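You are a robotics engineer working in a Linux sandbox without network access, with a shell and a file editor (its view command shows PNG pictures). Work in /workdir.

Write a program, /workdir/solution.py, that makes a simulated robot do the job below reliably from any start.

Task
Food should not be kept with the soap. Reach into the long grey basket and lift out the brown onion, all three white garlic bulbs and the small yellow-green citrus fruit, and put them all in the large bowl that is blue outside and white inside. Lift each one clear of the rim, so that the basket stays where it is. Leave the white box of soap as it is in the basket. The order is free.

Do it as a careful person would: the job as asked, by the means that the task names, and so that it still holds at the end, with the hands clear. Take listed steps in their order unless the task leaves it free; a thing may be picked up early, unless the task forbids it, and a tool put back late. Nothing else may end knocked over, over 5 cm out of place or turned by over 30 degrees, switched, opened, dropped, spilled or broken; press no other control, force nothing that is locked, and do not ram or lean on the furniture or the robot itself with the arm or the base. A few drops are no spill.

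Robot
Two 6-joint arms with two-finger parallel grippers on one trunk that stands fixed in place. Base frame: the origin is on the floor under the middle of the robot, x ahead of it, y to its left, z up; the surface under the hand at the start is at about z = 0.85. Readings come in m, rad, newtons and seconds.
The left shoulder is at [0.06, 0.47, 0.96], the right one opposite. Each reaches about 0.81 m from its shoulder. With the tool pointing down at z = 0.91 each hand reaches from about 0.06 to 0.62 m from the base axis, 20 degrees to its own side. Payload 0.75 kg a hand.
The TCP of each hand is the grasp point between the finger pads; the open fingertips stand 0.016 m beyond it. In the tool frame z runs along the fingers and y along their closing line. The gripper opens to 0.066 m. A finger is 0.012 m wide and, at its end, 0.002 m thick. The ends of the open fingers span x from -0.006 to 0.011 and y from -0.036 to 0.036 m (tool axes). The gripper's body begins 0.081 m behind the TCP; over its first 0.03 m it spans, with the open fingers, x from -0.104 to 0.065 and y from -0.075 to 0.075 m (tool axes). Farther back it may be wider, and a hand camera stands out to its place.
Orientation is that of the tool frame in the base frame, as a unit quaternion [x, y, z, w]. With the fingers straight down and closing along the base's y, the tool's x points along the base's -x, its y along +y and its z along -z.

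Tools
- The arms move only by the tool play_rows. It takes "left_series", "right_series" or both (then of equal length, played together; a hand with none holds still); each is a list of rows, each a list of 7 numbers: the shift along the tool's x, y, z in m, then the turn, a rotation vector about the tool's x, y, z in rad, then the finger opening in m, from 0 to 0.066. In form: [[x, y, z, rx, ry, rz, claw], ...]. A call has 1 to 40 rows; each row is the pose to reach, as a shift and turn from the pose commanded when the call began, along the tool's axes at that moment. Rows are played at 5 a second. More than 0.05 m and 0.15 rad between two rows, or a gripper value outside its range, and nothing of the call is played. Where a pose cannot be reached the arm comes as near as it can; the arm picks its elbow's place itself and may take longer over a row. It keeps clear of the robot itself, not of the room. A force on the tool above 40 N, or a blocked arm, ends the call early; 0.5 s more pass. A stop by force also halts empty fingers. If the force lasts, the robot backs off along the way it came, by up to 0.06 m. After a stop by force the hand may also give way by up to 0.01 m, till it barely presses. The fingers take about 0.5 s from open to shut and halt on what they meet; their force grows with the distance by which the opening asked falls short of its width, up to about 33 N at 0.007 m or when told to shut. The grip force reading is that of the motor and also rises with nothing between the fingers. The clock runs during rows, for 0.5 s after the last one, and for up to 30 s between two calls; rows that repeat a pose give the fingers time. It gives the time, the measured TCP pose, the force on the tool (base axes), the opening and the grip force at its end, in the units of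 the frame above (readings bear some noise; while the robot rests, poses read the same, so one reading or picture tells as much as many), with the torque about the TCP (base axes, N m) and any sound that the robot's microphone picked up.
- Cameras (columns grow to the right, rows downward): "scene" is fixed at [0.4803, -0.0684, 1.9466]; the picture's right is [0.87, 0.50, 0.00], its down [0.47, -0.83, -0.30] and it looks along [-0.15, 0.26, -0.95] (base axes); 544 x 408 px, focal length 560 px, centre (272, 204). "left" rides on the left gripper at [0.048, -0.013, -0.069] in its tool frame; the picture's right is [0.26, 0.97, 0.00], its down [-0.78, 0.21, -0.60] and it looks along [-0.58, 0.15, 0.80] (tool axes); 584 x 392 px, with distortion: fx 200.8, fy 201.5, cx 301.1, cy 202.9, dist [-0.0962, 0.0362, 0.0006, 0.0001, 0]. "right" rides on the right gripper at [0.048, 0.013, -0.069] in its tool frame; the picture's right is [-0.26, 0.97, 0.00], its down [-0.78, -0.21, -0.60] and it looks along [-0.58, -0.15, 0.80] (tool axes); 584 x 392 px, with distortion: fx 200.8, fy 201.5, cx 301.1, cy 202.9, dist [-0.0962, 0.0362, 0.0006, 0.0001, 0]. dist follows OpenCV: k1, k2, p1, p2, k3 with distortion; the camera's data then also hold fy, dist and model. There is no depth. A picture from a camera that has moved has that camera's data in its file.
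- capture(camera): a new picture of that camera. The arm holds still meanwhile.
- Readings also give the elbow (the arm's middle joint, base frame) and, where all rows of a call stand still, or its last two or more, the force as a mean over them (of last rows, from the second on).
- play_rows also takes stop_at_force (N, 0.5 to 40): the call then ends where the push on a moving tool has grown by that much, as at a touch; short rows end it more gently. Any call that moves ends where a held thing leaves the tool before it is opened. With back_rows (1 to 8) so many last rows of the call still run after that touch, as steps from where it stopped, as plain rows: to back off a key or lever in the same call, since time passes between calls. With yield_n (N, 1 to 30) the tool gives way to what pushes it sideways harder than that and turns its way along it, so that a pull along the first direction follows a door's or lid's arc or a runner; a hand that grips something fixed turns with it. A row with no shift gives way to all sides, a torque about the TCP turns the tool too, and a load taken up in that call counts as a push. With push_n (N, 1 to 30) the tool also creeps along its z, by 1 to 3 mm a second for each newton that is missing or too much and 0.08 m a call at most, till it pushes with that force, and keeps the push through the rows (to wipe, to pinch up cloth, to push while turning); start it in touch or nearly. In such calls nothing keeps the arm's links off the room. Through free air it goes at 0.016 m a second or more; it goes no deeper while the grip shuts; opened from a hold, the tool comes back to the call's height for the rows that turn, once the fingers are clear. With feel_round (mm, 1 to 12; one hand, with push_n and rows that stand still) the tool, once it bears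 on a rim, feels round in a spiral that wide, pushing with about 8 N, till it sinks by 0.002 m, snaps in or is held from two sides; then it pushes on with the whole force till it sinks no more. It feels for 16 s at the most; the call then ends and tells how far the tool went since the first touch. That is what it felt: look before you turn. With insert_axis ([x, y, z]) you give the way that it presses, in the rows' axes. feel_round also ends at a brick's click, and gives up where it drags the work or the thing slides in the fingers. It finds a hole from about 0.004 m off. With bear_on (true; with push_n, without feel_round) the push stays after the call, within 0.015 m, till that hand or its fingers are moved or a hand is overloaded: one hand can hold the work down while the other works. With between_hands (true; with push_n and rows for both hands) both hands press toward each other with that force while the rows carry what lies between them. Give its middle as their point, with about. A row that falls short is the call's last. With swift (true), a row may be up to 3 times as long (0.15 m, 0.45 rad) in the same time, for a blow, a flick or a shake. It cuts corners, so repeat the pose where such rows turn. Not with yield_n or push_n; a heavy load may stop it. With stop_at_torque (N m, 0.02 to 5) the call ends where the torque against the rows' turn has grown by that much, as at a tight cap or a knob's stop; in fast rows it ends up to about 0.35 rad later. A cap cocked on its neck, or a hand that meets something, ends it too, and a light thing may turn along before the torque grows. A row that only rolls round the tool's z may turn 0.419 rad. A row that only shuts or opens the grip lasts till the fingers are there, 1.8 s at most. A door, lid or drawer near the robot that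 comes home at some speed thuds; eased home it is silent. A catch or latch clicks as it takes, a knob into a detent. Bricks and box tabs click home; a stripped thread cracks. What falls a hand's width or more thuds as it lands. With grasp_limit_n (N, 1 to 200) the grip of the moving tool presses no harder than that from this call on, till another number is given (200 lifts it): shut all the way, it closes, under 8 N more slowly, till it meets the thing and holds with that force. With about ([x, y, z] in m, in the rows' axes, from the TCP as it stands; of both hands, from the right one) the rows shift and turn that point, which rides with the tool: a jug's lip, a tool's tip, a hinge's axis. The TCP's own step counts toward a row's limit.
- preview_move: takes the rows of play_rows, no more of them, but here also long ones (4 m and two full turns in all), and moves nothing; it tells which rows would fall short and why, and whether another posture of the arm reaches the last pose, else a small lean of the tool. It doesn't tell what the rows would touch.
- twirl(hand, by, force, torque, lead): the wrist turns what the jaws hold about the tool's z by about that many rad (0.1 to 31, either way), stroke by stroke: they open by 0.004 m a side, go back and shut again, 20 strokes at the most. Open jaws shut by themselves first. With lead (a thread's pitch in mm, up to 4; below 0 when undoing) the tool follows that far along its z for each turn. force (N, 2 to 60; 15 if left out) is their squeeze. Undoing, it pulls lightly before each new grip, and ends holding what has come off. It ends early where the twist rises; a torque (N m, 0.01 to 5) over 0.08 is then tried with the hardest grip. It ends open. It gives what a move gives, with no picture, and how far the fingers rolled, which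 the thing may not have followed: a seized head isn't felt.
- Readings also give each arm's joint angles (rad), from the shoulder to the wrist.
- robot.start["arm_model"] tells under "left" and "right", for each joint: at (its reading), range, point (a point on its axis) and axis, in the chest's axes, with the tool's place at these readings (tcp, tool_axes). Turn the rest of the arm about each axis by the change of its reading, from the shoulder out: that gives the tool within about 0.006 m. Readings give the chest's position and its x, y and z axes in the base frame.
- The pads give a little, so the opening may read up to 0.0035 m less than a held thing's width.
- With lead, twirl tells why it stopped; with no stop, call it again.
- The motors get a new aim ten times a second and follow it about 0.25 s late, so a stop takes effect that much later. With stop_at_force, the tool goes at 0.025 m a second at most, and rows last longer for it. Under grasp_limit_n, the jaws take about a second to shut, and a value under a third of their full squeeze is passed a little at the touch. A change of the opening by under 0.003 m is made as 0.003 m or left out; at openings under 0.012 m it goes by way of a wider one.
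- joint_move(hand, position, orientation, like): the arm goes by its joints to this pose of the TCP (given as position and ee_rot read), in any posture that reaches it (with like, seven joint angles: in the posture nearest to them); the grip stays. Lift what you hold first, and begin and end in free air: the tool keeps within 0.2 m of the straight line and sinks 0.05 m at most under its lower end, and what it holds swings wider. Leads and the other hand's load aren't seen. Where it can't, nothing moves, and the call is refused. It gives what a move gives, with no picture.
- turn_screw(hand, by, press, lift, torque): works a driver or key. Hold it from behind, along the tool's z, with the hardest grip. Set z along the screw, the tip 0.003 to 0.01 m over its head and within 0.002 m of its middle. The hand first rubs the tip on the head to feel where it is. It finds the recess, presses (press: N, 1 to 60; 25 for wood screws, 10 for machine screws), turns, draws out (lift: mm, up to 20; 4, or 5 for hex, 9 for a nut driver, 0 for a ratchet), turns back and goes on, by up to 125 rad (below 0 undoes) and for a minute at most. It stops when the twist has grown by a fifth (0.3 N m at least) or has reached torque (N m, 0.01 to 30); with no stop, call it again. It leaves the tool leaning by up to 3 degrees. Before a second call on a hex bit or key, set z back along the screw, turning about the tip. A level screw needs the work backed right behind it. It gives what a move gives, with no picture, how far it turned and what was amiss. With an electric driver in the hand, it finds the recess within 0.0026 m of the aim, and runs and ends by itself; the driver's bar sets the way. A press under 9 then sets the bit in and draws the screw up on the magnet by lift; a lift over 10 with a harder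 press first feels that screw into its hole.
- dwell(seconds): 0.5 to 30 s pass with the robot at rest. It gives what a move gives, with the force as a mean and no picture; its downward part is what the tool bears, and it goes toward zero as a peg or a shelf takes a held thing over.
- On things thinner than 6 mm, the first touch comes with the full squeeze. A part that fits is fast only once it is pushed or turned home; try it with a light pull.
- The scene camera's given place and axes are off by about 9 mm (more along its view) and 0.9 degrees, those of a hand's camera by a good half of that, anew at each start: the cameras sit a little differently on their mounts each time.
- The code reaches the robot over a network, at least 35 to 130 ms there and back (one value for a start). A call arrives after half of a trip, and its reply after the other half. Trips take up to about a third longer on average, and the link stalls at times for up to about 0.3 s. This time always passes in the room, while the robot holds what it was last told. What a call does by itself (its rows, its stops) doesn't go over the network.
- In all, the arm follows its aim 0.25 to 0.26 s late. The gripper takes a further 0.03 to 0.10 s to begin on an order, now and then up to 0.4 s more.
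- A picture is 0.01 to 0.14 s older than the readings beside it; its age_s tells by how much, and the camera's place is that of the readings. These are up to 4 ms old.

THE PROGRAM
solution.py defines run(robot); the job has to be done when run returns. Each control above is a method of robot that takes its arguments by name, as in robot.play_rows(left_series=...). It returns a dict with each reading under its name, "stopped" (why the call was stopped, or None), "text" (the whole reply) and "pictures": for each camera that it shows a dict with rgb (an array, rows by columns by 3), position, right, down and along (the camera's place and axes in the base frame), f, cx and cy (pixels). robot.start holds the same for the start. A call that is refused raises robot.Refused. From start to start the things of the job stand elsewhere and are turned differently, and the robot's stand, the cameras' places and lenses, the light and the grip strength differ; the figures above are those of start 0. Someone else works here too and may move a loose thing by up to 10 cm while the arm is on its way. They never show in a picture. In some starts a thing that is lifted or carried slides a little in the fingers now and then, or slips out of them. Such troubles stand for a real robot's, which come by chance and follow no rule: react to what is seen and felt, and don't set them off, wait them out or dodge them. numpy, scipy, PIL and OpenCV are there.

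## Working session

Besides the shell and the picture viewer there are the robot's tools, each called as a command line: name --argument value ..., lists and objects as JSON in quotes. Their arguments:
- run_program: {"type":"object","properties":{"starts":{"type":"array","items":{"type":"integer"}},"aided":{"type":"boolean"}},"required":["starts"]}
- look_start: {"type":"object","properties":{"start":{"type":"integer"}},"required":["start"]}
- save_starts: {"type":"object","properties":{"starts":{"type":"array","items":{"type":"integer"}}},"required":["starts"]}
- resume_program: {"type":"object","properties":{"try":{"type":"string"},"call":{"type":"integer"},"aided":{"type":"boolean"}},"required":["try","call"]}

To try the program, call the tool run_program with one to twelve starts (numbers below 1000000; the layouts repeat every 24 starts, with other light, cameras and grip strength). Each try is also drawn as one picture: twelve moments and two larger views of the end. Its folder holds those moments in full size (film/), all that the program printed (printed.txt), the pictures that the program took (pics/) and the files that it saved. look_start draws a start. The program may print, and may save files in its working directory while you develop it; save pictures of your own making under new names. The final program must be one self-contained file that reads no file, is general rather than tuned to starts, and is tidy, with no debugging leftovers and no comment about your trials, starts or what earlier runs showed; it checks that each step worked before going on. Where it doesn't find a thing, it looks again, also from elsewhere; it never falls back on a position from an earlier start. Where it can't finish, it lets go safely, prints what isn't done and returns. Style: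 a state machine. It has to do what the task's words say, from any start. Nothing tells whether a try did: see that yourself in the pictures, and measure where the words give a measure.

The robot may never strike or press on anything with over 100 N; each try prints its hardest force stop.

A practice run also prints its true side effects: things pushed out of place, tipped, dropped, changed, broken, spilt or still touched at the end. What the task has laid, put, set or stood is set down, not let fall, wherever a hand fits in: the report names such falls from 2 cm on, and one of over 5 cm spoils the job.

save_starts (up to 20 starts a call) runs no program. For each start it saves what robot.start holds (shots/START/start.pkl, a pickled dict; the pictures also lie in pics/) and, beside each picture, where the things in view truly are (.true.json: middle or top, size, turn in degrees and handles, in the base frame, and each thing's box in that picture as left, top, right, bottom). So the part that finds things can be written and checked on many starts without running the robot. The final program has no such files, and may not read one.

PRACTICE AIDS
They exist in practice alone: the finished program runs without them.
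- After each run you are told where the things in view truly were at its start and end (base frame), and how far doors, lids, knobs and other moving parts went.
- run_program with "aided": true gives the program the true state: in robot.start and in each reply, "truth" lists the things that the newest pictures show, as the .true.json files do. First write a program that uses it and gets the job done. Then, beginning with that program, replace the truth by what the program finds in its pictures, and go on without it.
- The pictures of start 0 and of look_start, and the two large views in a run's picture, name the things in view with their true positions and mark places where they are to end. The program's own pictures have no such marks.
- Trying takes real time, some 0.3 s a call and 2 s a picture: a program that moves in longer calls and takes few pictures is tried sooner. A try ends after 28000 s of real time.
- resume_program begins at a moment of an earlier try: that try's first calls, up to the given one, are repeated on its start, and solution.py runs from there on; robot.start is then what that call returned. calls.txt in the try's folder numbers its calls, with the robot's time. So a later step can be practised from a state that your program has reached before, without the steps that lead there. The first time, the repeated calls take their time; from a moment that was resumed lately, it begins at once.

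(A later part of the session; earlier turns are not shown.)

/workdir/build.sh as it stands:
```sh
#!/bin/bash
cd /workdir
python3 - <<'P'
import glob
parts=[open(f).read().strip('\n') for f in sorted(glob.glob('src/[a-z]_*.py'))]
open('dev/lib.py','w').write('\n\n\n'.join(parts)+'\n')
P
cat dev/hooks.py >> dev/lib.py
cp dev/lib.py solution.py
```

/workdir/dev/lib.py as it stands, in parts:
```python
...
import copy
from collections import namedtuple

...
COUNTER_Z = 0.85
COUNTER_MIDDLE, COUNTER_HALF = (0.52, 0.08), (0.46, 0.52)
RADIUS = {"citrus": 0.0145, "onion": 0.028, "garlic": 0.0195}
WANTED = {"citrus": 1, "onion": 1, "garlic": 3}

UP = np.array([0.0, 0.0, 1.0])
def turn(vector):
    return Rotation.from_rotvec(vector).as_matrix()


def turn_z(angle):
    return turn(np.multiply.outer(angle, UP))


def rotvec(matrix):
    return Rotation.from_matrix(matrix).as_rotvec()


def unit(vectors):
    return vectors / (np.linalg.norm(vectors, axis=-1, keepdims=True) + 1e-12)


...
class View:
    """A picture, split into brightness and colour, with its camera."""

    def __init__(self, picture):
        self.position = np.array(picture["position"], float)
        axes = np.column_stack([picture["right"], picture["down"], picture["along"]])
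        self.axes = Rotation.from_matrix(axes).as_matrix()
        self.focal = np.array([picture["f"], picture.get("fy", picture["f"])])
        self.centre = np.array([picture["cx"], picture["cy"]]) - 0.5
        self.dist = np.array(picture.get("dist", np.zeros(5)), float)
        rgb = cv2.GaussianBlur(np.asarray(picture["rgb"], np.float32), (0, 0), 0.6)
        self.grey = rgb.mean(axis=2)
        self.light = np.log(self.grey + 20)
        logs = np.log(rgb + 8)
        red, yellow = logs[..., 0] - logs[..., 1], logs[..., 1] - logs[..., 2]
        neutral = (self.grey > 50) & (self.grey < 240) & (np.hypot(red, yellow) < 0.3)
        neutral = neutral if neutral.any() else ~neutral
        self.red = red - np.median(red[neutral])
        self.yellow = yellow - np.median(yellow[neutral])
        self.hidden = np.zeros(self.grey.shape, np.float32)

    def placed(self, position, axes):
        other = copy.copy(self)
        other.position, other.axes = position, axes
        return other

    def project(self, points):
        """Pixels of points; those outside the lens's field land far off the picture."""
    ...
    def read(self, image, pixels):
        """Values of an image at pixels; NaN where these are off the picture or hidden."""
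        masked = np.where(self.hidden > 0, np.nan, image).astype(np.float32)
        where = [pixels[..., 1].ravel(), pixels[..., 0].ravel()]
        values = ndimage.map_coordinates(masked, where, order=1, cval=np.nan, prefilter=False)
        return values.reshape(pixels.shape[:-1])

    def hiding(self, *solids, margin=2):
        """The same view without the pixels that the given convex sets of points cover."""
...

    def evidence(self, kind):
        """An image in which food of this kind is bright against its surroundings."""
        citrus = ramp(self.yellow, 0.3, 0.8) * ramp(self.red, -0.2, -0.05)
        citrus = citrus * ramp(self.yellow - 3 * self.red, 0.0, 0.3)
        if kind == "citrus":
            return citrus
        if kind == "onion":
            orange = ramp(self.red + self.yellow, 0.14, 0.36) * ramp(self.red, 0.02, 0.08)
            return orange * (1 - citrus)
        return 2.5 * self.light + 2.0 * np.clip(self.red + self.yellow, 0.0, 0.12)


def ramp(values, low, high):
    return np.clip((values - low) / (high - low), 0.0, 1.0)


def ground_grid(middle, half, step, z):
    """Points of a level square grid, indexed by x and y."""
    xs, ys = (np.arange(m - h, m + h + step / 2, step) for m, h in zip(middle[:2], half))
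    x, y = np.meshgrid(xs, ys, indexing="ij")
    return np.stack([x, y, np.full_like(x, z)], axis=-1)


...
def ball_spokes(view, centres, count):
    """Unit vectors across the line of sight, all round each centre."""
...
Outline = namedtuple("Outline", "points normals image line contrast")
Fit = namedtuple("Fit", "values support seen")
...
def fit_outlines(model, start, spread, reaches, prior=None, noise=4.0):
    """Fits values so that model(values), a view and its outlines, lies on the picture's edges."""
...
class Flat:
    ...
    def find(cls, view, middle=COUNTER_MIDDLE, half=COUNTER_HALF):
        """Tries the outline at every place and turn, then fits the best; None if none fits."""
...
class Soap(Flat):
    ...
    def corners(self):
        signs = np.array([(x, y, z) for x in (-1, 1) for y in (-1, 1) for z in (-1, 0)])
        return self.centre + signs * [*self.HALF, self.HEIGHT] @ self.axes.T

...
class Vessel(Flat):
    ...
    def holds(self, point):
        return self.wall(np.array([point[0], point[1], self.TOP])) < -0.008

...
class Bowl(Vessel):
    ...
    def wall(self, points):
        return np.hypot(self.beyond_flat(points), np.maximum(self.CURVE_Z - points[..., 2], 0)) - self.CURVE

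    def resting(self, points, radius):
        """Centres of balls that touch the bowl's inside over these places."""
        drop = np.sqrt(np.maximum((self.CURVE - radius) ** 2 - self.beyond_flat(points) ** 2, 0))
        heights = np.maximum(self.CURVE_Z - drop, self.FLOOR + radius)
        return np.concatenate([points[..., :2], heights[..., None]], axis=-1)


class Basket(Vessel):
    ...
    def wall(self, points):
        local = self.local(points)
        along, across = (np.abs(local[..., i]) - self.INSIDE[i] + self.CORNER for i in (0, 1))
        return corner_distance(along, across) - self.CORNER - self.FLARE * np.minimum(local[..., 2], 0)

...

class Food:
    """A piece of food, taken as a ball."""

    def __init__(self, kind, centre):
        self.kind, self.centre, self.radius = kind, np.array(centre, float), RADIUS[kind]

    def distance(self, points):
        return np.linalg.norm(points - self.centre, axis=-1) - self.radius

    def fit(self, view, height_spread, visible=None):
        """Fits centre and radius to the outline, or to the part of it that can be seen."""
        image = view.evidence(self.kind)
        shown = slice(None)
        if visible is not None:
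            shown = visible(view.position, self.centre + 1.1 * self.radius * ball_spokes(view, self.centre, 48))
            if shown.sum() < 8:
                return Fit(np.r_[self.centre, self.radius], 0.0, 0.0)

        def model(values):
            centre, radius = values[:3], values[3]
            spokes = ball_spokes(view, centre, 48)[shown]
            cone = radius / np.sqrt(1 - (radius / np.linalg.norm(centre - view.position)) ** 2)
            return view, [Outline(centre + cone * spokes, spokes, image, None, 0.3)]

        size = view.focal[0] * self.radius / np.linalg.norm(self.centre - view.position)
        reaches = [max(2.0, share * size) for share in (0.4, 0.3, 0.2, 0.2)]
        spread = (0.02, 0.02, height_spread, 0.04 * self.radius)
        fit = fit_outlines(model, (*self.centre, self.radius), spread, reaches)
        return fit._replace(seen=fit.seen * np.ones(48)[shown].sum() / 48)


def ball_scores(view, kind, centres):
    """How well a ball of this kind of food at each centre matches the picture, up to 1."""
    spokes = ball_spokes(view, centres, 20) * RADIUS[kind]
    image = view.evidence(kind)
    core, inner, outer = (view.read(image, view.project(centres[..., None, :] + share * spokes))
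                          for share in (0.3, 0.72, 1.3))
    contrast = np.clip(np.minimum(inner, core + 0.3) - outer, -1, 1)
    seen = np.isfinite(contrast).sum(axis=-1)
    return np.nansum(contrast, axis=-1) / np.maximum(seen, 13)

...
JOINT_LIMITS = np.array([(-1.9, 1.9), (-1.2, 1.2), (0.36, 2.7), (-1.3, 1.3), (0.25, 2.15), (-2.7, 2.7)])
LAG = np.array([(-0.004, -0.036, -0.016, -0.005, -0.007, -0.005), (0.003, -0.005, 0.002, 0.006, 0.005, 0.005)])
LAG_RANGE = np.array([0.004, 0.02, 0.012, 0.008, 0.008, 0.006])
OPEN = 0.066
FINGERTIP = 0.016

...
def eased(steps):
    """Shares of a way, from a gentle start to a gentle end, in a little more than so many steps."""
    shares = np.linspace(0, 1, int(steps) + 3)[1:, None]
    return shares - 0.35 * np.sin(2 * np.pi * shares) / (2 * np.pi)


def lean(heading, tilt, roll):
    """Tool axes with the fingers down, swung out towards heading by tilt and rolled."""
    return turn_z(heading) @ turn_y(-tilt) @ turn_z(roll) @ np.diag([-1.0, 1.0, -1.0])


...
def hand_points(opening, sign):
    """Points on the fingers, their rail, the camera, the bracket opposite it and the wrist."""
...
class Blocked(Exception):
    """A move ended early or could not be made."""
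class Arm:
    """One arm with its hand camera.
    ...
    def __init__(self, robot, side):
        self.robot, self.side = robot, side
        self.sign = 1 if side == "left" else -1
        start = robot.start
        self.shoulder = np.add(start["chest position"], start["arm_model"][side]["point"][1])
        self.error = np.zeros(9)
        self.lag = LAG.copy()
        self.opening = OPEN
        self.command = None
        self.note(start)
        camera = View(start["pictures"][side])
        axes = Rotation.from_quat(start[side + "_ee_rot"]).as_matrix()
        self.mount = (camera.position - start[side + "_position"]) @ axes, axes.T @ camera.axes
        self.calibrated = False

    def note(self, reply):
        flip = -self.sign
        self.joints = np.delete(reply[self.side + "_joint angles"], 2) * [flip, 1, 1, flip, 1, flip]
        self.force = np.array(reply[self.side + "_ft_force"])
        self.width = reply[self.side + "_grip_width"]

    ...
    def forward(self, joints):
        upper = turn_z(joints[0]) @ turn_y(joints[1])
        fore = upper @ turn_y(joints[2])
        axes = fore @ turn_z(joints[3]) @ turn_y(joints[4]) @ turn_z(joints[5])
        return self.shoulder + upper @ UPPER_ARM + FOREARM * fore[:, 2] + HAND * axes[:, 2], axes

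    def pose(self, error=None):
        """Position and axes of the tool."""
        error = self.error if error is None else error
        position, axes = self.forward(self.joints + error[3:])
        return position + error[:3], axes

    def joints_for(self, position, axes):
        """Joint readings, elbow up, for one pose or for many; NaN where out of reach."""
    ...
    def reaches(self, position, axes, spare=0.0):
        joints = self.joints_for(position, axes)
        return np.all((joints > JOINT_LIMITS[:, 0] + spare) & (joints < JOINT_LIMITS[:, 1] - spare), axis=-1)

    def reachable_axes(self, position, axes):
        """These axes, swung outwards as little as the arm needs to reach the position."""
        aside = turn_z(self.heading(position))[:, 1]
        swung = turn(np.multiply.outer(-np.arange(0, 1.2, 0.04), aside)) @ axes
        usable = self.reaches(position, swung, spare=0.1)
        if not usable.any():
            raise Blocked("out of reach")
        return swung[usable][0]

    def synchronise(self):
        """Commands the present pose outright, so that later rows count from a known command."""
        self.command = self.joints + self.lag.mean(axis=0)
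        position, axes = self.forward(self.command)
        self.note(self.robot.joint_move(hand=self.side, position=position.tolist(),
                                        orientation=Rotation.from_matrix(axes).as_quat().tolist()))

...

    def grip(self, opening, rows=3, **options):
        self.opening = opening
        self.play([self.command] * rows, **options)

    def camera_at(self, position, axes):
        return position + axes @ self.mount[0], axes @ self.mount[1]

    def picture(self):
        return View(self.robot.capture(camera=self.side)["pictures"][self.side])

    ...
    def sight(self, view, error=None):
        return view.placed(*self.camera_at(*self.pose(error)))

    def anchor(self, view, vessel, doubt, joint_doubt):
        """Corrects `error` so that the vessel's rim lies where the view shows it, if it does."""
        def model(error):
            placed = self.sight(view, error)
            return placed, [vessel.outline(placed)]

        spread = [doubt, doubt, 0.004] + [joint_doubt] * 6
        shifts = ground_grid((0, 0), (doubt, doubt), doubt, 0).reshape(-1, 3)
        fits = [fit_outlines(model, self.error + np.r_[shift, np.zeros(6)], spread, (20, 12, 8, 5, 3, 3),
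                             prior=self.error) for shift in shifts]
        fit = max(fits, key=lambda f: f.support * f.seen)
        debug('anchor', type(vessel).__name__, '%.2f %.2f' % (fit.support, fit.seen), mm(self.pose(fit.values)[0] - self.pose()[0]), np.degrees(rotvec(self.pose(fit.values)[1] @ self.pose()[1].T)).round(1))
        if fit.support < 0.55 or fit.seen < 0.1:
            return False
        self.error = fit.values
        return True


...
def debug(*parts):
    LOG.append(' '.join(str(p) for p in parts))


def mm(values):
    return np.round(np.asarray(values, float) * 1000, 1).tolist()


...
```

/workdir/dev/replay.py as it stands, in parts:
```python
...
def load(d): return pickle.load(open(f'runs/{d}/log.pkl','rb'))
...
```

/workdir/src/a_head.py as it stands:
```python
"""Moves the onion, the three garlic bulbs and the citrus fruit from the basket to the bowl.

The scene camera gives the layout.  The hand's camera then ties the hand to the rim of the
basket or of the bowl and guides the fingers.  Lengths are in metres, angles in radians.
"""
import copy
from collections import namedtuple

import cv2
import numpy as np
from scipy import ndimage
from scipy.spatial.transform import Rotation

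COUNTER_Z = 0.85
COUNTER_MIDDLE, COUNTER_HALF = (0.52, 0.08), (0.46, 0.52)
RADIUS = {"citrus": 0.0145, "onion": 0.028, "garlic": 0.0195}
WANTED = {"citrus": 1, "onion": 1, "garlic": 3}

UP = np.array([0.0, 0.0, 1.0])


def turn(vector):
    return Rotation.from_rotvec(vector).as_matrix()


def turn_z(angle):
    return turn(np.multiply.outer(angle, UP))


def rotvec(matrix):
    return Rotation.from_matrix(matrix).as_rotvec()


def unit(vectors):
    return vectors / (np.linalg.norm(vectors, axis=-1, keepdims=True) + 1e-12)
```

View /workdir/view/a.png

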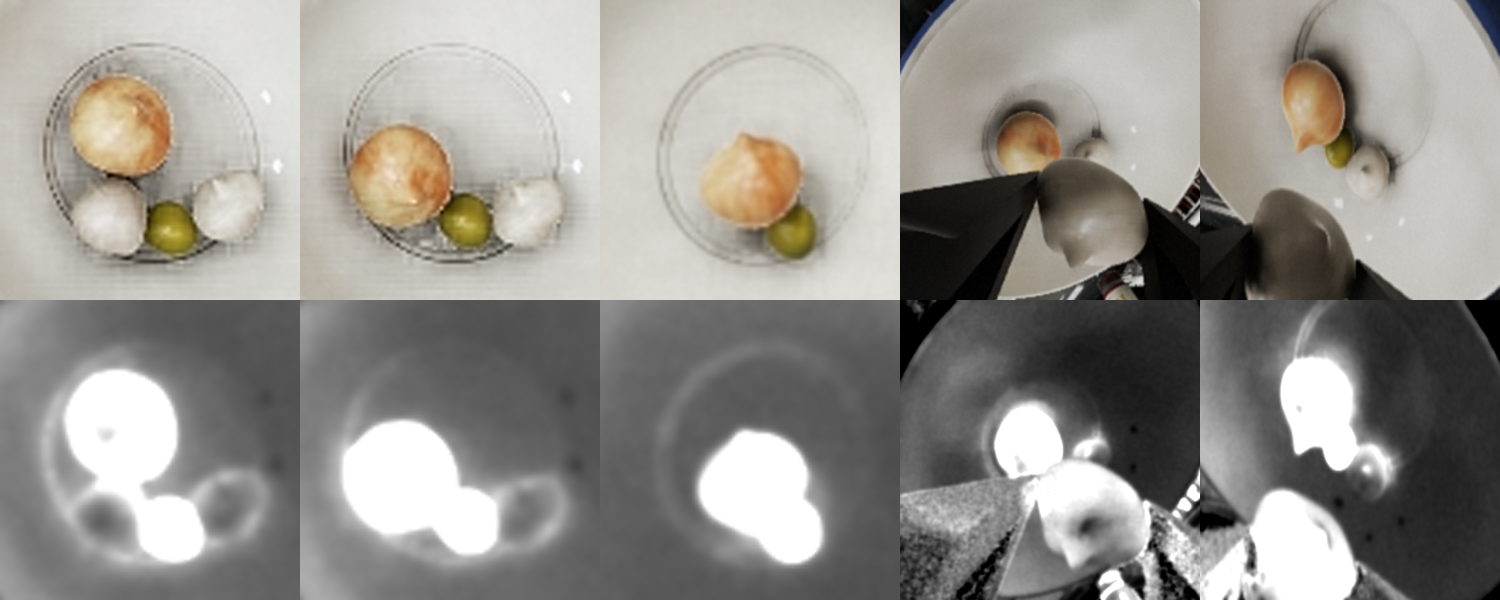

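```bash
cd /workdir; cp -r src src_old; python3 - <<'P'
import re
def sub(path, old, new, count=1):
    s=open(path).read(); assert old in s, (path, old); open(path,'w').write(s.replace(old,new,count))

# ---- view
p='src/b_view.py'
s=open(p).read()
a=s.index("        rgb = cv2.GaussianBlur(np.asarray(picture"); b=s.index("    def placed(")
s=s[:a]+'''        rgb = cv2.GaussianBlur(np.asarray(picture["rgb"], np.float32), (0, 0), 0.6)
        self.grey = rgb.mean(axis=2)
        self.light = np.log(self.grey + 20)
        self.hidden = np.zeros(self.grey.shape, np.float32)
        logs = np.log(rgb + 8)
        red, yellow = logs[..., 0] - logs[..., 1], logs[..., 1] - logs[..., 2]
        neutral = (self.grey > 50) & (self.grey < 240) & (np.hypot(red, yellow) < 0.3)
        neutral = neutral if neutral.any() else ~neutral
        red, yellow = red - np.median(red[neutral]), yellow - np.median(yellow[neutral])
        self.warm = cv2.GaussianBlur(red + yellow, (0, 0), 0.8) * ramp(self.grey, 12, 30)
        citrus = ramp(yellow, 0.3, 0.8) * ramp(red, -0.2, -0.05) * ramp(yellow - 3 * red, 0.0, 0.3)
        self.evidence = {"citrus": citrus,
                         "onion": ramp(red + yellow, 0.14, 0.36) * ramp(red, 0.02, 0.08) * (1 - citrus),
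                         "garlic": self.light + 7 * np.clip(self.warm, -0.03, 0.2)}

'''+s[b:]
a=s.index("\n    def evidence("); b=s.index("\n\ndef ramp(")
s=s[:a]+s[b:]
s=s.replace('''"""A picture, split into brightness and colour, with its camera."""''','''"""A picture with its camera; in `evidence`, each kind of food is brighter than its ground."""''')
open(p,'w').write(s)

# ---- things
p='src/c_things.py'
s=open(p).read()
s=s[:s.index("class Food:")]+'''class Food:
    """A piece of food, taken as a ball."""

    def __init__(self, kind, centre, radius=None):
        self.kind, self.centre, self.radius = kind, np.array(centre, float), radius or RADIUS[kind]

    def distance(self, points):
        """Distance from the ball and from the space under it."""
        offsets = points - self.centre
        return np.hypot(np.hypot(offsets[..., 0], offsets[..., 1]), np.maximum(offsets[..., 2], 0)) - self.radius

    def outline(self, view, shown=slice(None)):
        spokes = ball_spokes(view, self.centre, SPOKES)[shown]
        cone = self.radius / np.sqrt(1 - min(self.radius / np.linalg.norm(self.centre - view.position), 0.9) ** 2)
        return Outline(self.centre + cone * spokes, spokes, view.evidence[self.kind], None, 0.3)

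    def fit(self, view, doubt, height_doubt, shown=np.ones(SPOKES, bool)):
        """Fits centre and radius to the shown part of the outline."""
        start = np.r_[self.centre, self.radius]
        if shown.sum() < 8:
            return Fit(start, 0.0, 0.0)
        size = view.focal[0] * self.radius / np.linalg.norm(self.centre - view.position)
        fit = fit_outlines(lambda v: (view, [Food(self.kind, v[:3], v[3]).outline(view, shown)]), start,
                           (doubt, doubt, height_doubt, 0.04 * self.radius),
                           [max(2.0, share * size) for share in (0.4, 0.3, 0.2, 0.2)])
        return fit._replace(seen=fit.seen * shown.mean())


class Layout:
    """Where the basket, the bowl, the soap and the food are."""

    def __init__(self, basket=None, bowl=None, soap=None, food=()):
        self.basket, self.bowl, self.soap, self.food = basket, bowl, soap, list(food)

    def complete(self):
        return bool(self.basket and self.bowl and self.soap)

    def vessel_at(self, point):
        return next((vessel for vessel in (self.basket, self.bowl) if vessel.holds(point)), None)

    def floor_at(self, point):
        vessel = self.vessel_at(point)
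        return vessel.FLOOR if vessel else COUNTER_Z

    def missing(self):
        return Counter(WANTED) - Counter(food.kind for food in self.food)

    def outside_bowl(self):
        return [food for food in self.food if not self.bowl.holds(food.centre)]

    def clearance(self, points, target):
        """Distance of points from all that stands round the target, the floor aside."""
        home = self.vessel_at(target.centre)
        distances = [vessel.distance(points, vessel is home) for vessel in (self.basket, self.bowl)]
        distances += [thing.distance(points) for thing in [self.soap, *self.food]
                      if thing is not target and np.linalg.norm(thing.centre - target.centre) < 0.2]
        return np.min(distances, axis=0)

    def visible(self, eyes, points, target):
        """Whether each eye sees its points past all that stands round the target, with room to spare."""
        ranges = np.geomspace(0.005, 0.08, 12)
        rays = points[..., None, :] + ranges[:, None] * unit(eyes[..., None, :] - points)[..., None, :]
        return np.all(self.clearance(rays, target) > np.minimum(0.25 * ranges - 0.002, 0.004), axis=-1)

    def shown(self, view, food):
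        """Which points of the food's outline the view shows."""
        return self.visible(view.position, food.outline(view).points, food)

    def landmarks(self, view, point):
        """A function that gives, for views near this one, the outlines of the things round a point."""
        near = [(food, self.shown(view, food)) for food in self.outside_bowl() if food.distance(point) < 0.12]
        flats = [flat for flat in (self.basket, self.bowl, self.soap) if flat.distance(point) < 0.12]
        return lambda placed: ([flat.outline(placed) for flat in flats]
                               + [food.outline(placed, shown) for food, shown in near if shown.any()])


# ---------------------------------------------------------------- finding the food

def rings(view, image, kind, centres, shares):
    """Values of an image on circles round each centre, at these shares of the food's radius."""
    spokes = ball_spokes(view, centres, 20) * RADIUS[kind]
    return [view.read(image, view.project(centres[..., None, :] + share * spokes)) for share in shares]


def mean_round(values):
    return np.nansum(values, axis=-1) / np.maximum(np.isfinite(values).sum(axis=-1), 13)


def ball_scores(view, kind, centres):
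    """How well a ball of this kind of food at each centre matches the picture, up to 1."""
    core, inner, outer = rings(view, view.evidence[kind], kind, centres, (0.3, 0.72, 1.3))
    return mean_round(np.clip(np.minimum(inner, core + 0.3) - outer, -1, 1))


def shadow_scores(view, kind, centres):
    """The same for white food on a white ground, which shows only by its shaded edge."""
    core, *edge, outer = rings(view, 2 * view.warm - view.light, kind, centres, (0.45, 0.8, 0.95, 1.1, 1.45))
    return mean_round(ramp(np.max(edge, axis=0) - 0.5 * (core + np.fmin(outer, core)), 0.03, 0.12))


def pick_out(layout, kind, centres, scores, least):
    """Adds the best matches, as far as such food is missing and there is room for it."""
    while layout.missing()[kind]:
        for other in layout.food:
            scores = np.where(other.distance(centres) < 0.5 * RADIUS[kind], -1.0, scores)
        best = np.argmax(scores)
        if scores[best] < least:
            return
        layout.food.append(Food(kind, centres[best]))
        debug('  ', kind, mm(centres[best]), '%.2f' % scores[best])


def find_in_basket(layout, view):
    basket, known = layout.basket, len(layout.food)
    view = view.hiding(layout.soap.corners(), margin=1)
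    places = ground_grid((0, 0), (0.145, 0.055), 0.003, 0).reshape(-1, 3) @ basket.axes.T + basket.centre
    for kind in layout.missing():
        places[:, 2] = basket.FLOOR + 0.9 * RADIUS[kind]
        pick_out(layout, kind, places, ball_scores(view, kind, places), 0.6)
    for food in layout.food[known:]:
        food.centre = food.fit(view, 0.01, 0.001).values[:3]


def find_in_bowl(layout, view):
    bowl = layout.bowl
    places = ground_grid(bowl.centre, (0.07, 0.07), 0.002, 0).reshape(-1, 3)
    places = places[np.linalg.norm(places[:, :2] - bowl.centre[:2], axis=1) < 0.07]
    for kind in layout.missing():
        centres = bowl.resting(places, RADIUS[kind])
        if kind == "garlic":
            view = view.hiding(*(food.outline(view).points for food in layout.food), margin=1)
            pick_out(layout, kind, centres, shadow_scores(view, kind, centres), 0.4)
        else:
            pick_out(layout, kind, centres, ball_scores(view, kind, centres), 0.4)


def find_on_counter(layout, view, first_view):
    """Adds food that lies on the counter where the first view showed none."""
    places = ground_grid(COUNTER_MIDDLE, COUNTER_HALF, 0.005, 0).reshape(-1, 3)
    for kind in layout.missing():
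        places[:, 2] = COUNTER_Z + 0.9 * RADIUS[kind]
        centres = places[(layout.basket.wall(places) > 0.015) & (layout.bowl.wall(places) > 0.015)]
        centres = centres[view.read(view.warm, view.project(centres)) > 0.03]
        if len(centres):
            scores = ball_scores(view, kind, centres) - np.maximum(ball_scores(first_view, kind, centres), 0)
            pick_out(layout, kind, centres, scores, 0.6)


def perceive(layout, view, first_view):
    """Adds to the layout what it lacks and the view shows."""
    layout.basket = layout.basket or Basket.find(view)
    layout.bowl = layout.bowl or Bowl.find(view)
    if layout.basket and not layout.soap:
        layout.soap = Soap.find(view, layout.basket.centre, (0.17, 0.17)) or Soap.find(view)
    if layout.complete():
        find_in_basket(layout, view)
        find_on_counter(layout, view, first_view)
        find_in_bowl(layout, view)
'''
open(p,'w').write(s)
sub('src/a_head.py','from collections import namedtuple','from collections import Counter, namedtuple')
sub('src/a_head.py','WANTED = {"citrus": 1, "onion": 1, "garlic": 3}','WANTED = {"citrus": 1, "onion": 1, "garlic": 3}\nSPOKES = 48')

# ---- arm
p='src/d_arm.py'
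s=open(p).read()
a=s.index("    def synchronise("); b=s.index("    def grip(")
s=s[:a]+'''    def raised(self, joints, height):
        """These joints with the shoulder turned so that the tool is at a height, the arm a little straighter."""
        reach = self.forward(joints + self.error[3:])[0] + self.error[:3] - self.shoulder
        angle = np.diff(np.arcsin(np.array([reach[2], height - self.shoulder[2]]) / np.linalg.norm(reach)))[0]
        return np.maximum(joints - angle * np.array([0, 0.87, 0.22, 0, 0.1, 0]), JOINT_LIMITS[:, 0])

    def commands(self, path):
        """Commands for a path of joint readings, each joint led by its lag, and its last sense of turning."""
        last, lead, sense, commands = self.joints, self.command - self.joints, np.zeros(6), []
        for joints in path:
            turning = np.abs(joints - last) > 0.0015
            sense = np.where(turning, np.sign(joints - last), sense)
            lead = np.where(turning, np.where(sense > 0, self.lag[1], self.lag[0]), lead)
            last = np.where(turning, joints, last)
            commands.append(np.maximum(joints + lead, JOINT_LIMITS[:, 0] - 0.05))
        return commands, sense

    def learn_lag(self, start, sense):
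        for row, way in enumerate((-1, 1)):
            shown = (sense == way) & (way * (self.joints - start) > 0.006)
            learnt = np.clip(self.command - self.joints, LAG[row] - LAG_RANGE, LAG[row] + LAG_RANGE)
            self.lag[row] = np.where(shown, learnt, self.lag[row])

    def conclude(self, reply, command):
        """Takes in the reply to a command; raises Blocked where the call ended early."""
        self.note(reply)
        trouble = reply["stopped"] or ("out of reach" if "out of reach" in reply["text"] else None)
        self.command = self.joints if trouble else command
        if trouble:
            raise Blocked(trouble)

    def play(self, commands, **options):
        origin, frame = self.forward(self.command)
        rows = [[*((position - origin) @ frame).tolist(), *rotvec(frame.T @ axes).tolist(), float(self.opening)]
                for position, axes in map(self.forward, commands)]
        self.conclude(self.robot.play_rows(**{self.side + "_series": rows}, **options), commands[-1])

    def follow(self, path):
        """Takes the joints along a path of readings, in rows."""
        start, rows = self.joints, [self.command]
        commands, sense = self.commands(path)
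        for command in commands:
            (old, frame), (new, axes) = self.forward(rows[-1]), self.forward(command)
            count = max(np.linalg.norm(new - old) / 0.045, np.linalg.norm(rotvec(frame.T @ axes)) / 0.13)
            rows += list(np.linspace(rows[-1], command, int(count) + 2)[1:])
        for first in range(1, len(rows), 30):
            self.play(rows[first:first + 30])
        self.learn_lag(start, sense)

    def swing(self, goal):
        """Goes to these joint readings, evenly in the joints."""
        if np.isnan(goal).any():
            raise Blocked("out of reach")
        start = self.joints
        (command,), sense = self.commands([goal])
        position, axes = self.forward(command)
        self.conclude(self.robot.joint_move(hand=self.side, position=position.tolist(),
                                            orientation=Rotation.from_matrix(axes).as_quat().tolist(),
                                            like=np.insert(command * self.senses, 2, 0.0).tolist()), command)
        self.learn_lag(start, sense)

    def travel(self, position, axes):
        """Goes to a position by the joints, with the axes as near to these as it can."""
        self.swing(self.joints_for(position, self.reachable_axes(position, axes)))

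    def move(self, position, axes, pace=0.02):
        """Goes a short way along a straight line; by the joints where the arm is nearly stretched."""
        origin, frame = self.pose()
        rotation = rotvec(frame.T @ axes)
        shares = eased(max(np.linalg.norm(position - origin) / pace, np.linalg.norm(rotation) / 0.08))
        path = self.joints_for(origin + shares * (position - origin), frame @ turn(shares * rotation))
        if np.all(path[:, 2] > STRETCHED):
            self.follow(path)
        else:
            self.swing(path[-1])

'''+s[b:]
s=s.replace('''        self.command = None
        self.note(start)
''','''        self.senses = np.array([-self.sign, 1, 1, -self.sign, 1, -self.sign])
        self.note(start)
        self.command = self.joints
''')
s=s.replace('''        flip = -self.sign
        self.joints = np.delete(reply[self.side + "_joint angles"], 2) * [flip, 1, 1, flip, 1, flip]
        self.force = np.array(reply[self.side + "_ft_force"])
''','''        self.joints = np.delete(reply[self.side + "_joint angles"], 2) * self.senses
''')
s=s.replace("OPEN = 0.066\n","STRETCHED = 0.85\nOPEN = 0.066\n")
a=s.index("    def anchor(")
s=s[:a]+'''    def anchor(self, view, landmarks, doubt, joint_doubt):
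        """Corrects `error` so that the landmarks' outlines lie where the view shows them, if it does."""
        def model(error):
            placed = self.sight(view, error)
            return placed, landmarks(placed)

        spread = [doubt, doubt, 0.004] + [joint_doubt] * 6
        shifts = ground_grid((0, 0), (doubt, doubt), doubt, 0).reshape(-1, 3)
        fits = [fit_outlines(model, self.error + np.r_[shift, np.zeros(6)], spread, (20, 12, 8, 5, 4, 4),
                             prior=self.error) for shift in shifts]
        fit = max(fits, key=lambda f: f.support * f.seen)
        debug('  anchor %.2f %.2f' % (fit.support, fit.seen), mm(self.pose(fit.values)[0] - self.pose()[0]), np.degrees(rotvec(self.pose(fit.values)[1] @ self.pose()[1].T)).round(1))
        if fit.support < 0.55 or fit.seen < 0.1:
            return False
        self.error = fit.values
        return True
'''
s=s.replace('''        usable = self.reaches(position, swung, spare=0.1)
''','''        usable = self.reaches(position, swung, spare=0.04)
''')
open(p,'w').write(s)
P
cat > src/e_plan.py <<'E'
# ---------------------------------------------------------------- planning

Grasp = namedtuple("Grasp", "axes short opening clearance score")
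Release = namedtuple("Release", "centre position axes clearance fall score")


def tool_axes(heading, tilts, azimuths, rolls):
    """Tool axes for all these tilts, towards all these azimuths from the heading, and rolls."""
    tilt, azimuth, roll = (part.ravel() for part in np.meshgrid(tilts, azimuths, rolls))
    return lean(heading + azimuth, tilt, roll - azimuth)


def place(points, positions, axes):
    """Points of the tool frame for each of many poses of the tool."""
    return positions[:, None] + points @ np.swapaxes(axes, 1, 2)


def strain(joints, axes):
    """What speaks against a posture, in the measure of clearance: tilt, a bent wrist, a stretched arm."""
    return (0.004 * np.arccos(-axes[:, 2, 2].clip(-1, 1)) + 0.0004 * np.abs(joints[:, 5])
            + 0.001 * np.abs(joints[:, 3]) + 0.004 * ramp(-joints[:, 2], -STRETCHED, -0.4))


def plan_grasp(arm, layout, food, keep=None):
    """The pose with the most room round the open fingers, near `keep` if given; None if none."""
    opening = min(OPEN, 2 * food.radius + 0.011)
    heading, rolls = arm.heading(food.centre), np.radians(np.arange(-150, 151, 10))
    axes = np.concatenate([tool_axes(heading, [0.0], [0.0], rolls)] + [
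        tool_axes(heading, [tilt], np.linspace(0, 2 * np.pi, count, endpoint=False), rolls)
        for tilt, count in ((0.09, 8), (0.18, 12), (0.27, 16), (0.38, 16), (0.5, 16), (0.62, 16),
                            (0.76, 16), (0.95, 16))])
    if keep is not None:
        axes = np.concatenate([keep[None], axes])
    tips = np.array([(x, y * opening / 2, FINGERTIP) for x in (-0.005, 0.005) for y in (-1, 1)])
    lowest = food.centre[2] + (axes[:, 2] @ tips.T).min(axis=1)
    short = np.maximum((layout.floor_at(food.centre) + 0.0035 - lowest) / -axes[:, 2, 2], 0)
    positions = food.centre - short[:, None] * axes[:, :, 2]
    usable = short < 0.0105
    for shift in (0 * UP, 0.04 * UP, -0.055 * axes[:, :, 2]):
        usable &= arm.reaches(positions + shift, axes, spare=0.06)
    if not usable.any():
        return None
    axes, short, positions = axes[usable], short[usable], positions[usable]
    points = hand_points(opening, arm.sign)
    clearance = layout.clearance(place(points, positions, axes), food).min(axis=1)
    cost = 0.3 * short + strain(arm.joints_for(positions, axes), axes)
    if keep is not None:
        cost += 0.003 * np.minimum(np.linalg.norm(rotvec(keep.T @ axes), axis=1), 1.0)

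    def scores():
        return np.minimum(clearance, 0.007) + 0.1 * np.minimum(clearance, 0.02) - cost

    best = np.argsort(-scores())[:150]
    axes, short, positions, clearance, cost = (part[best] for part in (axes, short, positions, clearance, cost))
    marks = food.centre + 0.8 * food.radius * np.array([(1, 0, 0), (-1, 0, 0), (0, 1, 0), (0, -1, 0), UP])
    for back in (0.0, 0.015, 0.03, 0.05, 0.08):
        behind = positions - back * axes[:, :, 2]
        clearance = np.minimum(clearance, layout.clearance(place(points, behind, axes), food).min(axis=1))
        cost += 0.0015 * (1 - layout.visible(arm.camera_at(behind, axes)[0], marks, food).mean(axis=1))
    best = np.argmax(scores())
    if clearance[best] < -0.005:
        return None
    return Grasp(axes[best], short[best], opening, clearance[best], scores()[best])


def plan_release(arm, layout, kind, in_hand):
    """A low, free place in the bowl that the hand can bring the food to; None if there is none."""
    bowl, radius = layout.bowl, RADIUS[kind]
    heading = arm.heading(bowl.centre)
    spots = ground_grid(bowl.centre, (0.063, 0.063), 0.007, 0).reshape(-1, 3)
    spots = bowl.resting(spots[np.linalg.norm(spots[:, :2] - bowl.centre[:2], axis=1) < 0.066], radius)
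    for other in layout.food:
        apart = np.linalg.norm(spots[:, :2] - other.centre[:2], axis=1)
        touch = radius + other.radius + 0.002
        over = other.centre[2] + np.sqrt(np.maximum(touch ** 2 - apart ** 2, 0))
        spots[:, 2] = np.where(apart < touch, np.maximum(spots[:, 2], over), spots[:, 2])
    spots = np.concatenate([spots + lift * UP for lift in (0.002, 0.006, 0.01, 0.015, 0.021, 0.028)])
    slopes = turn(np.cross(spots - bowl.centre, UP) / bowl.CURVE)
    leans = tool_axes(heading, [0.0, 0.2, 0.35, 0.5, 0.6, 0.7, 0.8, 0.9], [0.0], np.arange(-1.2, 1.3, 0.3))
    centres, axes = np.repeat(spots, len(leans), axis=0), (slopes[:, None] @ leans).reshape(-1, 3, 3)
    positions = centres - axes @ in_hand
    usable = arm.reaches(positions, axes, spare=0.03) & (np.abs(axes[:, 2, 1]) < 0.45)
    if not usable.any():
        return None
    centres, axes, positions = centres[usable], axes[usable], positions[usable]
    fall = centres[:, 2] - bowl.FLOOR - radius
    ahead = (centres - bowl.centre) @ turn_z(heading)[:, 0]
    score = 0.08 * ahead - 0.5 * fall - np.maximum(fall - 0.013, 0) - 0.5 * strain(arm.joints_for(positions, axes), axes)
    points = hand_points(min(OPEN, 2 * radius + 0.009), arm.sign)
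    allowance = 0.004 * ramp(points[:, 2], -0.01, FINGERTIP)
    best = None
    for batch in np.array_split(np.argsort(-score), len(score) // 1500 + 1):
        if best is not None and best.score > score[batch[0]]:
            break
        room = layout.clearance(place(points, positions[batch], axes[batch]), Food(kind, bowl.centre))
        clearance = (room + allowance).min(axis=1)
        total = score[batch] + 0.6 * np.minimum(clearance - 0.009, 0) + 4.0 * np.minimum(clearance - 0.004, 0)
        top = np.argmax(total)
        if best is None or total[top] > best.score:
            index = batch[top]
            best = Release(centres[index], positions[index], axes[index], clearance[top], fall[index], total[top])
    return best if best.fall < 0.045 and best.clearance > -0.003 else None
E
cat > dev/t_plan.py <<'E'
import sys,time; sys.path.insert(0,'dev')
from lib import *
import pickle,json,types
from multiprocessing import Pool
ITEMS=(('citrus',(.022,-.030,.867)),('onion',(.006,-.097,.880)),('garlic',(.030,.088,.871)),('garlic',(-.029,.059,.870)),('garlic',(-.021,.130,.869)))
def true_layout(s,order=range(5)):
    T=json.load(open(f'shots/{s}/pics/000_scene.true.json'))['things']
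    g=lambda n:[np.array(o.get('top') or o['centre']) for o in T if n in o['name']]
    b=g('basket')[0]*[1,1,0]
    food=[Food(ITEMS[i][0],b+ITEMS[i][1]) for i in order]
    return Layout(Basket((*b[:2],np.pi/2)),Bowl((*g('bowl')[0][:2],0)),Soap((b[0]-.035,b[1]-.04,np.pi/2)),food)
def one(s):
    st=pickle.load(open(f'shots/{s}/start.pkl','rb')); r=types.SimpleNamespace(start=st); L=true_layout(s,[int(c) for c in sys.argv[2]]); out=[];t=time.time()
    for f in list(L.food):
        best=None
        for side in('left','right'):
            a=Arm(r,side); g=plan_grasp(a,L,f)
            rl=g and plan_release(a,L,f.kind,np.array([0,0,g.short]))
            if rl and(best is None or g.score+.3*rl.score>best[0]): best=(g.score+.3*rl.score,a,g,rl)
        if not best: out.append('NONE'); continue
        _,a,g,rl=best; q=a.joints_for(f.centre,g.axes)
        out.append('%s%s c%.0f t%.0f e%.1f/c%.0f f%.0f t%.0f'%(f.kind[0],a.side[0].upper(),g.clearance*1e3,np.degrees(np.arccos(-g.axes[2,2])),q[2],rl.clearance*1e3,rl.fall*1e3,np.degrees(np.arccos(-rl.axes[2,2]))))
        d=rl.centre-L.bowl.centre; n=np.linalg.norm(d[:2])
        f.centre=L.bowl.resting(L.bowl.centre+d*min(1,.04/max(n,1e-6)),f.radius)
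    return '%d '%s+' | '.join(out)+' %.0fs'%(time.time()-t)
if __name__=='__main__':
    with Pool(4) as p: print('\n'.join(p.map(one,eval(sys.argv[1]))))
E
nproc; ./build.sh; python3 dev/t_plan.py "range(24)" 10234
```

```text
2
0 oL c7 t10 e1.5/c13 f2 t30 | cL c13 t0 e1.7/c10 f2 t18 | gL c7 t0 e2.0/c8 f2 t5 | gL c9 t5 e2.1/c9 f13 t32 | gL c5 t22 e2.0/c8 f8 t31 3s
1 oL c7 t10 e1.5/c13 f2 t39 | cL c14 t0 e1.6/c9 f2 t23 | gL c12 t5 e2.0/c7 f6 t25 | gL c9 t5 e2.1/c8 f9 t29 | gL c5 t22 e2.0/c12 f5 t9 4s
2 oL c8 t10 e1.2/c13 f2 t47 | cL c12 t0 e1.4/c9 f2 t23 | gL c7 t0 e1.7/c6 f12 t20 | gL c9 t5 e1.9/c6 f13 t35 | gL c5 t22 e1.7/c5 f13 t42 4s
3 oL c8 t10 e1.1/c13 f2 t47 | cL c13 t0 e1.3/c10 f2 t23 | gL c9 t0 e1.7/c5 f5 t24 | gL c8 t5 e1.8/c5 f5 t31 | gL c7 t15 e1.8/c7 f7 t12 4s
4 oL c8 t22 e0.9/c9 f2 t53 | cL c11 t5 e0.9/c5 f6 t31 | gL c9 t0 e1.4/c4 f18 t35 | gL c8 t5 e1.5/c3 f15 t43 | gL c4 t15 e1.5/c3 f22 t50 5s
5 oL c8 t10 e1.4/c9 f2 t53 | cL c14 t0 e1.5/c4 f16 t48 | gL c9 t0 e1.9/c3 f15 t33 | gL c9 t5 e2.0/c3 f24 t59 | gL c8 t15 e2.0/c6 f25 t38 5s
6 oL c7 t10 e1.2/c4 f10 t56 | cL c12 t0 e1.3/c5 f33 t54 | gL c8 t0 e1.7/c4 f31 t51 | gL c9 t5 e1.8/c6 f37 t64 | gL c4 t15 e1.8/c6 f35 t57 4s
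7 oL c7 t22 e0.8/c6 f2 t53 | cL c14 t10 e0.9/c3 f22 t45 | gL c7 t0 e1.3/c5 f27 t52 | gL c8 t5 e1.4/c4 f30 t62 | gL c6 t15 e1.4/c7 f34 t59 5s
8 oL c10 t10 e1.0/c13 f2 t39 | cL c13 t0 e1.1/c10 f2 t17 | gL c8 t0 e1.6/c9 f6 t19 | gL c8 t5 e1.7/c8 f10 t31 | gL c5 t15 e1.7/c7 f7 t7 4s
9 oL c7 t10 e1.0/c9 f2 t53 | cL c12 t0 e1.3/c3 f21 t36 | gL c12 t5 e1.8/c3 f21 t42 | gL c8 t5 e1.8/c-1 f15 t38 | gL c7 t15 e1.8/c3 f26 t53 7s
10 oL c9 t10 e0.8/c9 f2 t53 | cL c13 t0 e1.0/c2 f15 t37 | gL c8 t0 e1.5/c6 f25 t46 | gL c9 t5 e1.6/c5 f29 t56 | gL c7 t15 e1.6/c4 f27 t30 5s
11 oL c9 t15 e0.7/c4 f10 t56 | cL c11 t5 e0.8/c4 f41 t51 | gL c8 t0 e1.2/c2 f29 t54 | gL c9 t5 e1.4/c4 f39 t61 | gL c4 t15 e1.3/c4 f39 t61 4s
12 oL c8 t10 e1.1/c4 f10 t56 | cL c11 t0 e1.3/c3 f39 t50 | gL c8 t0 e1.7/c5 f33 t52 | gL c9 t5 e1.8/c5 f39 t58 | gL c4 t15 e1.7/c4 f39 t58 3s
13 oL c7 t10 e0.9/c13 f2 t47 | cL c13 t0 e1.2/c9 f2 t24 | gL c7 t0 e1.7/c5 f13 t26 | gL c8 t5 e1.7/c6 f13 t36 | gL c6 t15 e1.7/c4 f15 t46 5s
14 oL c8 t10 e0.8/c4 f10 t56 | cL c12 t0 e0.9/c-1 f29 t49 | gL c13 t5 e1.5/c4 f36 t52 | gL c9 t5 e1.6/c4 f38 t59 | gL c5 t22 e1.4/c4 f39 t59 4s
15 oL c9 t22 e0.9/c6 f2 t50 | cL c11 t10 e0.9/c4 f26 t50 | gL c8 t0 e1.1/c7 f32 t57 | gL c10 t5 e1.3/c5 f30 t51 | gL c4 t15 e1.3/c5 f33 t63 5s
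16 oL c8 t10 e1.6/c13 f2 t39 | cL c13 t0 e1.7/c9 f2 t23 | gL c9 t0 e2.0/c9 f11 t28 | gL c9 t5 e2.1/c9 f5 t10 | gL c4 t15 e2.1/c8 f5 t25 4s
17 oL c8 t10 e0.9/c13 f2 t47 | cL c13 t0 e1.0/c9 f2 t23 | gL c9 t0 e1.6/c4 f5 t24 | gL c8 t5 e1.6/c6 f13 t35 | gL c5 t15 e1.7/c10 f13 t8 5s
18 oR c7 t5 e1.5/c6 f2 t53 | cL c14 t10 e0.8/c4 f22 t55 | gL c7 t0 e1.3/c4 f23 t60 | gL c8 t5 e1.4/c5 f23 t53 | gL c4 t15 e1.4/c7 f34 t66 8s
19 oL c7 t10 e0.9/c9 f2 t53 | cL c13 t0 e1.2/c4 f13 t39 | gL c7 t0 e1.7/c3 f15 t37 | gL c8 t5 e1.7/c4 f21 t51 | gL c6 t15 e1.7/c3 f23 t54 4s
20 oR c7 t5 e1.4/c9 f2 t53 | cL c15 t5 e0.9/c5 f12 t47 | gL c9 t0 e1.4/c4 f11 t45 | gL c8 t5 e1.5/c3 f20 t53 | gL c4 t15 e1.5/c8 f22 t52 7s
21 oL c8 t10 e1.2/c13 f2 t47 | cL c12 t0 e1.4/c9 f2 t23 | gL c8 t0 e1.8/c6 f12 t20 | gL c8 t5 e1.9/c6 f13 t35 | gL c6 t15 e1.9/c5 f13 t42 3s
22 oR c10 t10 e1.7/c4 f10 t56 | cR c13 t0 e1.5/c5 f31 t56 | gL c13 t5 e1.2/c5 f28 t56 | gL c7 t5 e1.1/c4 f29 t64 | gL c7 t15 e1.2/c6 f32 t64 6s
23 oL c7 t10 e1.0/c9 f2 t53 | cL c14 t0 e1.2/c4 f19 t50 | gL c10 t0 e1.6/c4 f24 t53 | gL c9 t5 e1.8/c2 f15 t33 | gL c8 t15 e1.7/c4 f24 t25 4s
```

```bash
cd /workdir; for o in 02341 23410 23401; do echo $o; python3 dev/t_plan.py "[4,5,6,7,11,14,15,22]" $o; done
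```

```text
02341
4 cL c9 t5 e0.9/c8 f2 t45 | gL c9 t0 e1.4/c6 f2 t39 | gL c8 t5 e1.5/c5 f11 t54 | gL c4 t15 e1.5/c7 f13 t58 | oL c12 t22 e0.9/c5 f16 t36 5s
5 cL c7 t0 e1.5/c8 f2 t45 | gL c9 t0 e1.9/c5 f2 t41 | gL c9 t5 e2.0/c5 f11 t56 | gL c8 t15 e2.0/c6 f13 t57 | oL c8 t10 e1.4/c5 f15 t41 4s
6 cL c7 t0 e1.3/c5 f15 t53 | gL c8 t0 e1.7/c4 f17 t56 | gL c9 t5 e1.8/c6 f25 t58 | gL c4 t15 e1.8/c5 f29 t57 | oL c7 t10 e1.2/c6 f29 t46 4s
7 cL c13 t10 e0.9/c4 f2 t48 | gL c7 t0 e1.3/c4 f19 t44 | gL c8 t5 e1.4/c6 f17 t59 | gL c6 t15 e1.4/c4 f11 t51 | oL c12 t22 e0.8/c10 f30 t63 5s
11 cL c12 t10 e0.9/c4 f15 t55 | gL c8 t0 e1.2/c5 f25 t59 | gL c9 t5 e1.4/c4 f30 t52 | gL c4 t15 e1.3/c12 f36 t61 | oL c13 t15 e0.7/c5 f32 t57 4s
14 cL c7 t0 e0.9/c4 f28 t55 | gL c13 t5 e1.5/c5 f25 t59 | gL c9 t5 e1.6/c4 f32 t61 | gL c5 t22 e1.4/c3 f30 t60 | oL c8 t10 e0.8/c5 f34 t50 4s
15 cL c11 t10 e0.9/c4 f2 t48 | gL c8 t0 e1.1/c9 f19 t59 | gL c10 t5 e1.3/c4 f15 t59 | gL c4 t15 e1.3/c5 f17 t39 | oL c13 t22 e0.9/c4 f26 t50 4s
22 cR c7 t0 e1.5/c5 f15 t53 | gL c13 t5 e1.2/c4 f13 t51 | gR c9 t5 e1.0/c6 f25 t59 | gL c7 t15 e1.2/c7 f22 t61 | oR c10 t10 e1.7/c4 f27 t54 5s
23410
4 gL c9 t0 e1.4/c9 f2 t47 | gL c8 t5 e1.5/c4 f2 t37 | gL c4 t15 e1.5/c7 f10 t45 | oL c8 t22 e0.9/c5 f17 t56 | cL c11 t5 e0.9/c3 f23 t36 5s
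5 gL c9 t0 e1.9/c9 f3 t50 | gL c9 t5 e2.0/c5 f2 t38 | gL c8 t15 e2.0/c5 f11 t44 | oL c8 t10 e1.4/c5 f23 t59 | cL c14 t0 e1.5/c5 f29 t59 4s
6 gL c8 t0 e1.7/c5 f10 t54 | gL c9 t5 e1.8/c6 f26 t54 | gL c4 t15 e1.8/c4 f26 t54 | oL c7 t10 e1.2/c4 f33 t49 | cL c12 t0 e1.3/c5 f35 t61 4s
7 gL c7 t0 e1.3/c5 f10 t54 | gL c8 t5 e1.4/c5 f22 t62 | gL c6 t15 e1.4/c6 f22 t63 | oL c7 t22 e0.8/c3 f21 t48 | cL c14 t10 e0.9/c4 f29 t44 5s
11 gL c8 t0 e1.2/c5 f21 t58 | gL c9 t5 e1.4/c4 f28 t56 | gL c4 t15 e1.3/c11 f34 t59 | oL c9 t15 e0.7/c5 f34 t64 | cL c11 t5 e0.8/c5 f37 t51 4s
14 gL c13 t5 e1.5/c5 f21 t58 | gL c9 t5 e1.6/c4 f29 t58 | gL c5 t22 e1.4/c4 f28 t58 | oL c8 t10 e0.8/c11 f36 t64 | cL c12 t0 e0.9/c4 f37 t46 4s
15 gL c8 t0 e1.1/c6 f2 t53 | gL c10 t5 e1.3/c3 f14 t48 | gL c4 t15 e1.3/c4 f19 t38 | oL c9 t22 e0.9/c4 f23 t50 | cL c11 t10 e0.9/c4 f29 t59 3s
22 gL c13 t5 e1.2/c6 f10 t53 | gR c9 t5 e1.0/c3 f15 t56 | gL c7 t15 e1.2/c6 f22 t60 | oR c10 t10 e1.7/c4 f29 t49 | cR c13 t0 e1.5/c4 f37 t64 4s
23401
4 gL c9 t0 e1.4/c9 f2 t47 | gL c8 t5 e1.5/c4 f2 t37 | gL c4 t15 e1.5/c7 f10 t45 | cL c9 t5 e0.9/c4 f23 t58 | oL c12 t22 e0.9/c8 f22 t59 4s
5 gL c9 t0 e1.9/c9 f3 t50 | gL c9 t5 e2.0/c5 f2 t38 | gL c8 t15 e2.0/c5 f11 t44 | cL c7 t0 e1.5/c3 f19 t54 | oL c8 t10 e1.4/c7 f24 t64 4s
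6 gL c8 t0 e1.7/c5 f10 t54 | gL c9 t5 e1.8/c6 f26 t54 | gL c4 t15 e1.8/c4 f26 t54 | cL c7 t0 e1.3/c7 f35 t61 | oL c7 t10 e1.2/c4 f33 t49 4s
7 gL c7 t0 e1.3/c5 f10 t54 | gL c8 t5 e1.4/c5 f22 t62 | gL c6 t15 e1.4/c6 f22 t63 | cL c13 t10 e0.9/c5 f25 t40 | oL c12 t22 e0.8/c5 f24 t48 6s
11 gL c8 t0 e1.2/c5 f21 t58 | gL c9 t5 e1.4/c4 f28 t56 | gL c4 t15 e1.3/c11 f34 t59 | cL c12 t10 e0.9/c6 f35 t62 | oL c13 t15 e0.7/c5 f34 t64 4s
14 gL c13 t5 e1.5/c5 f21 t58 | gL c9 t5 e1.6/c4 f29 t58 | gL c5 t22 e1.4/c4 f28 t58 | cL c7 t0 e0.9/c4 f35 t50 | oL c8 t10 e0.8/c11 f36 t64 4s
15 gL c8 t0 e1.1/c6 f2 t53 | gL c10 t5 e1.3/c3 f14 t48 | gL c4 t15 e1.3/c4 f19 t38 | cL c11 t10 e0.9/c5 f27 t58 | oL c13 t22 e0.9/c4 f23 t50 4s
22 gL c13 t5 e1.2/c6 f10 t53 | gR c9 t5 e1.0/c3 f15 t56 | gL c7 t15 e1.2/c6 f22 t60 | cR c7 t0 e1.5/c4 f33 t59 | oR c10 t10 e1.7/c4 f29 t49 5s
```

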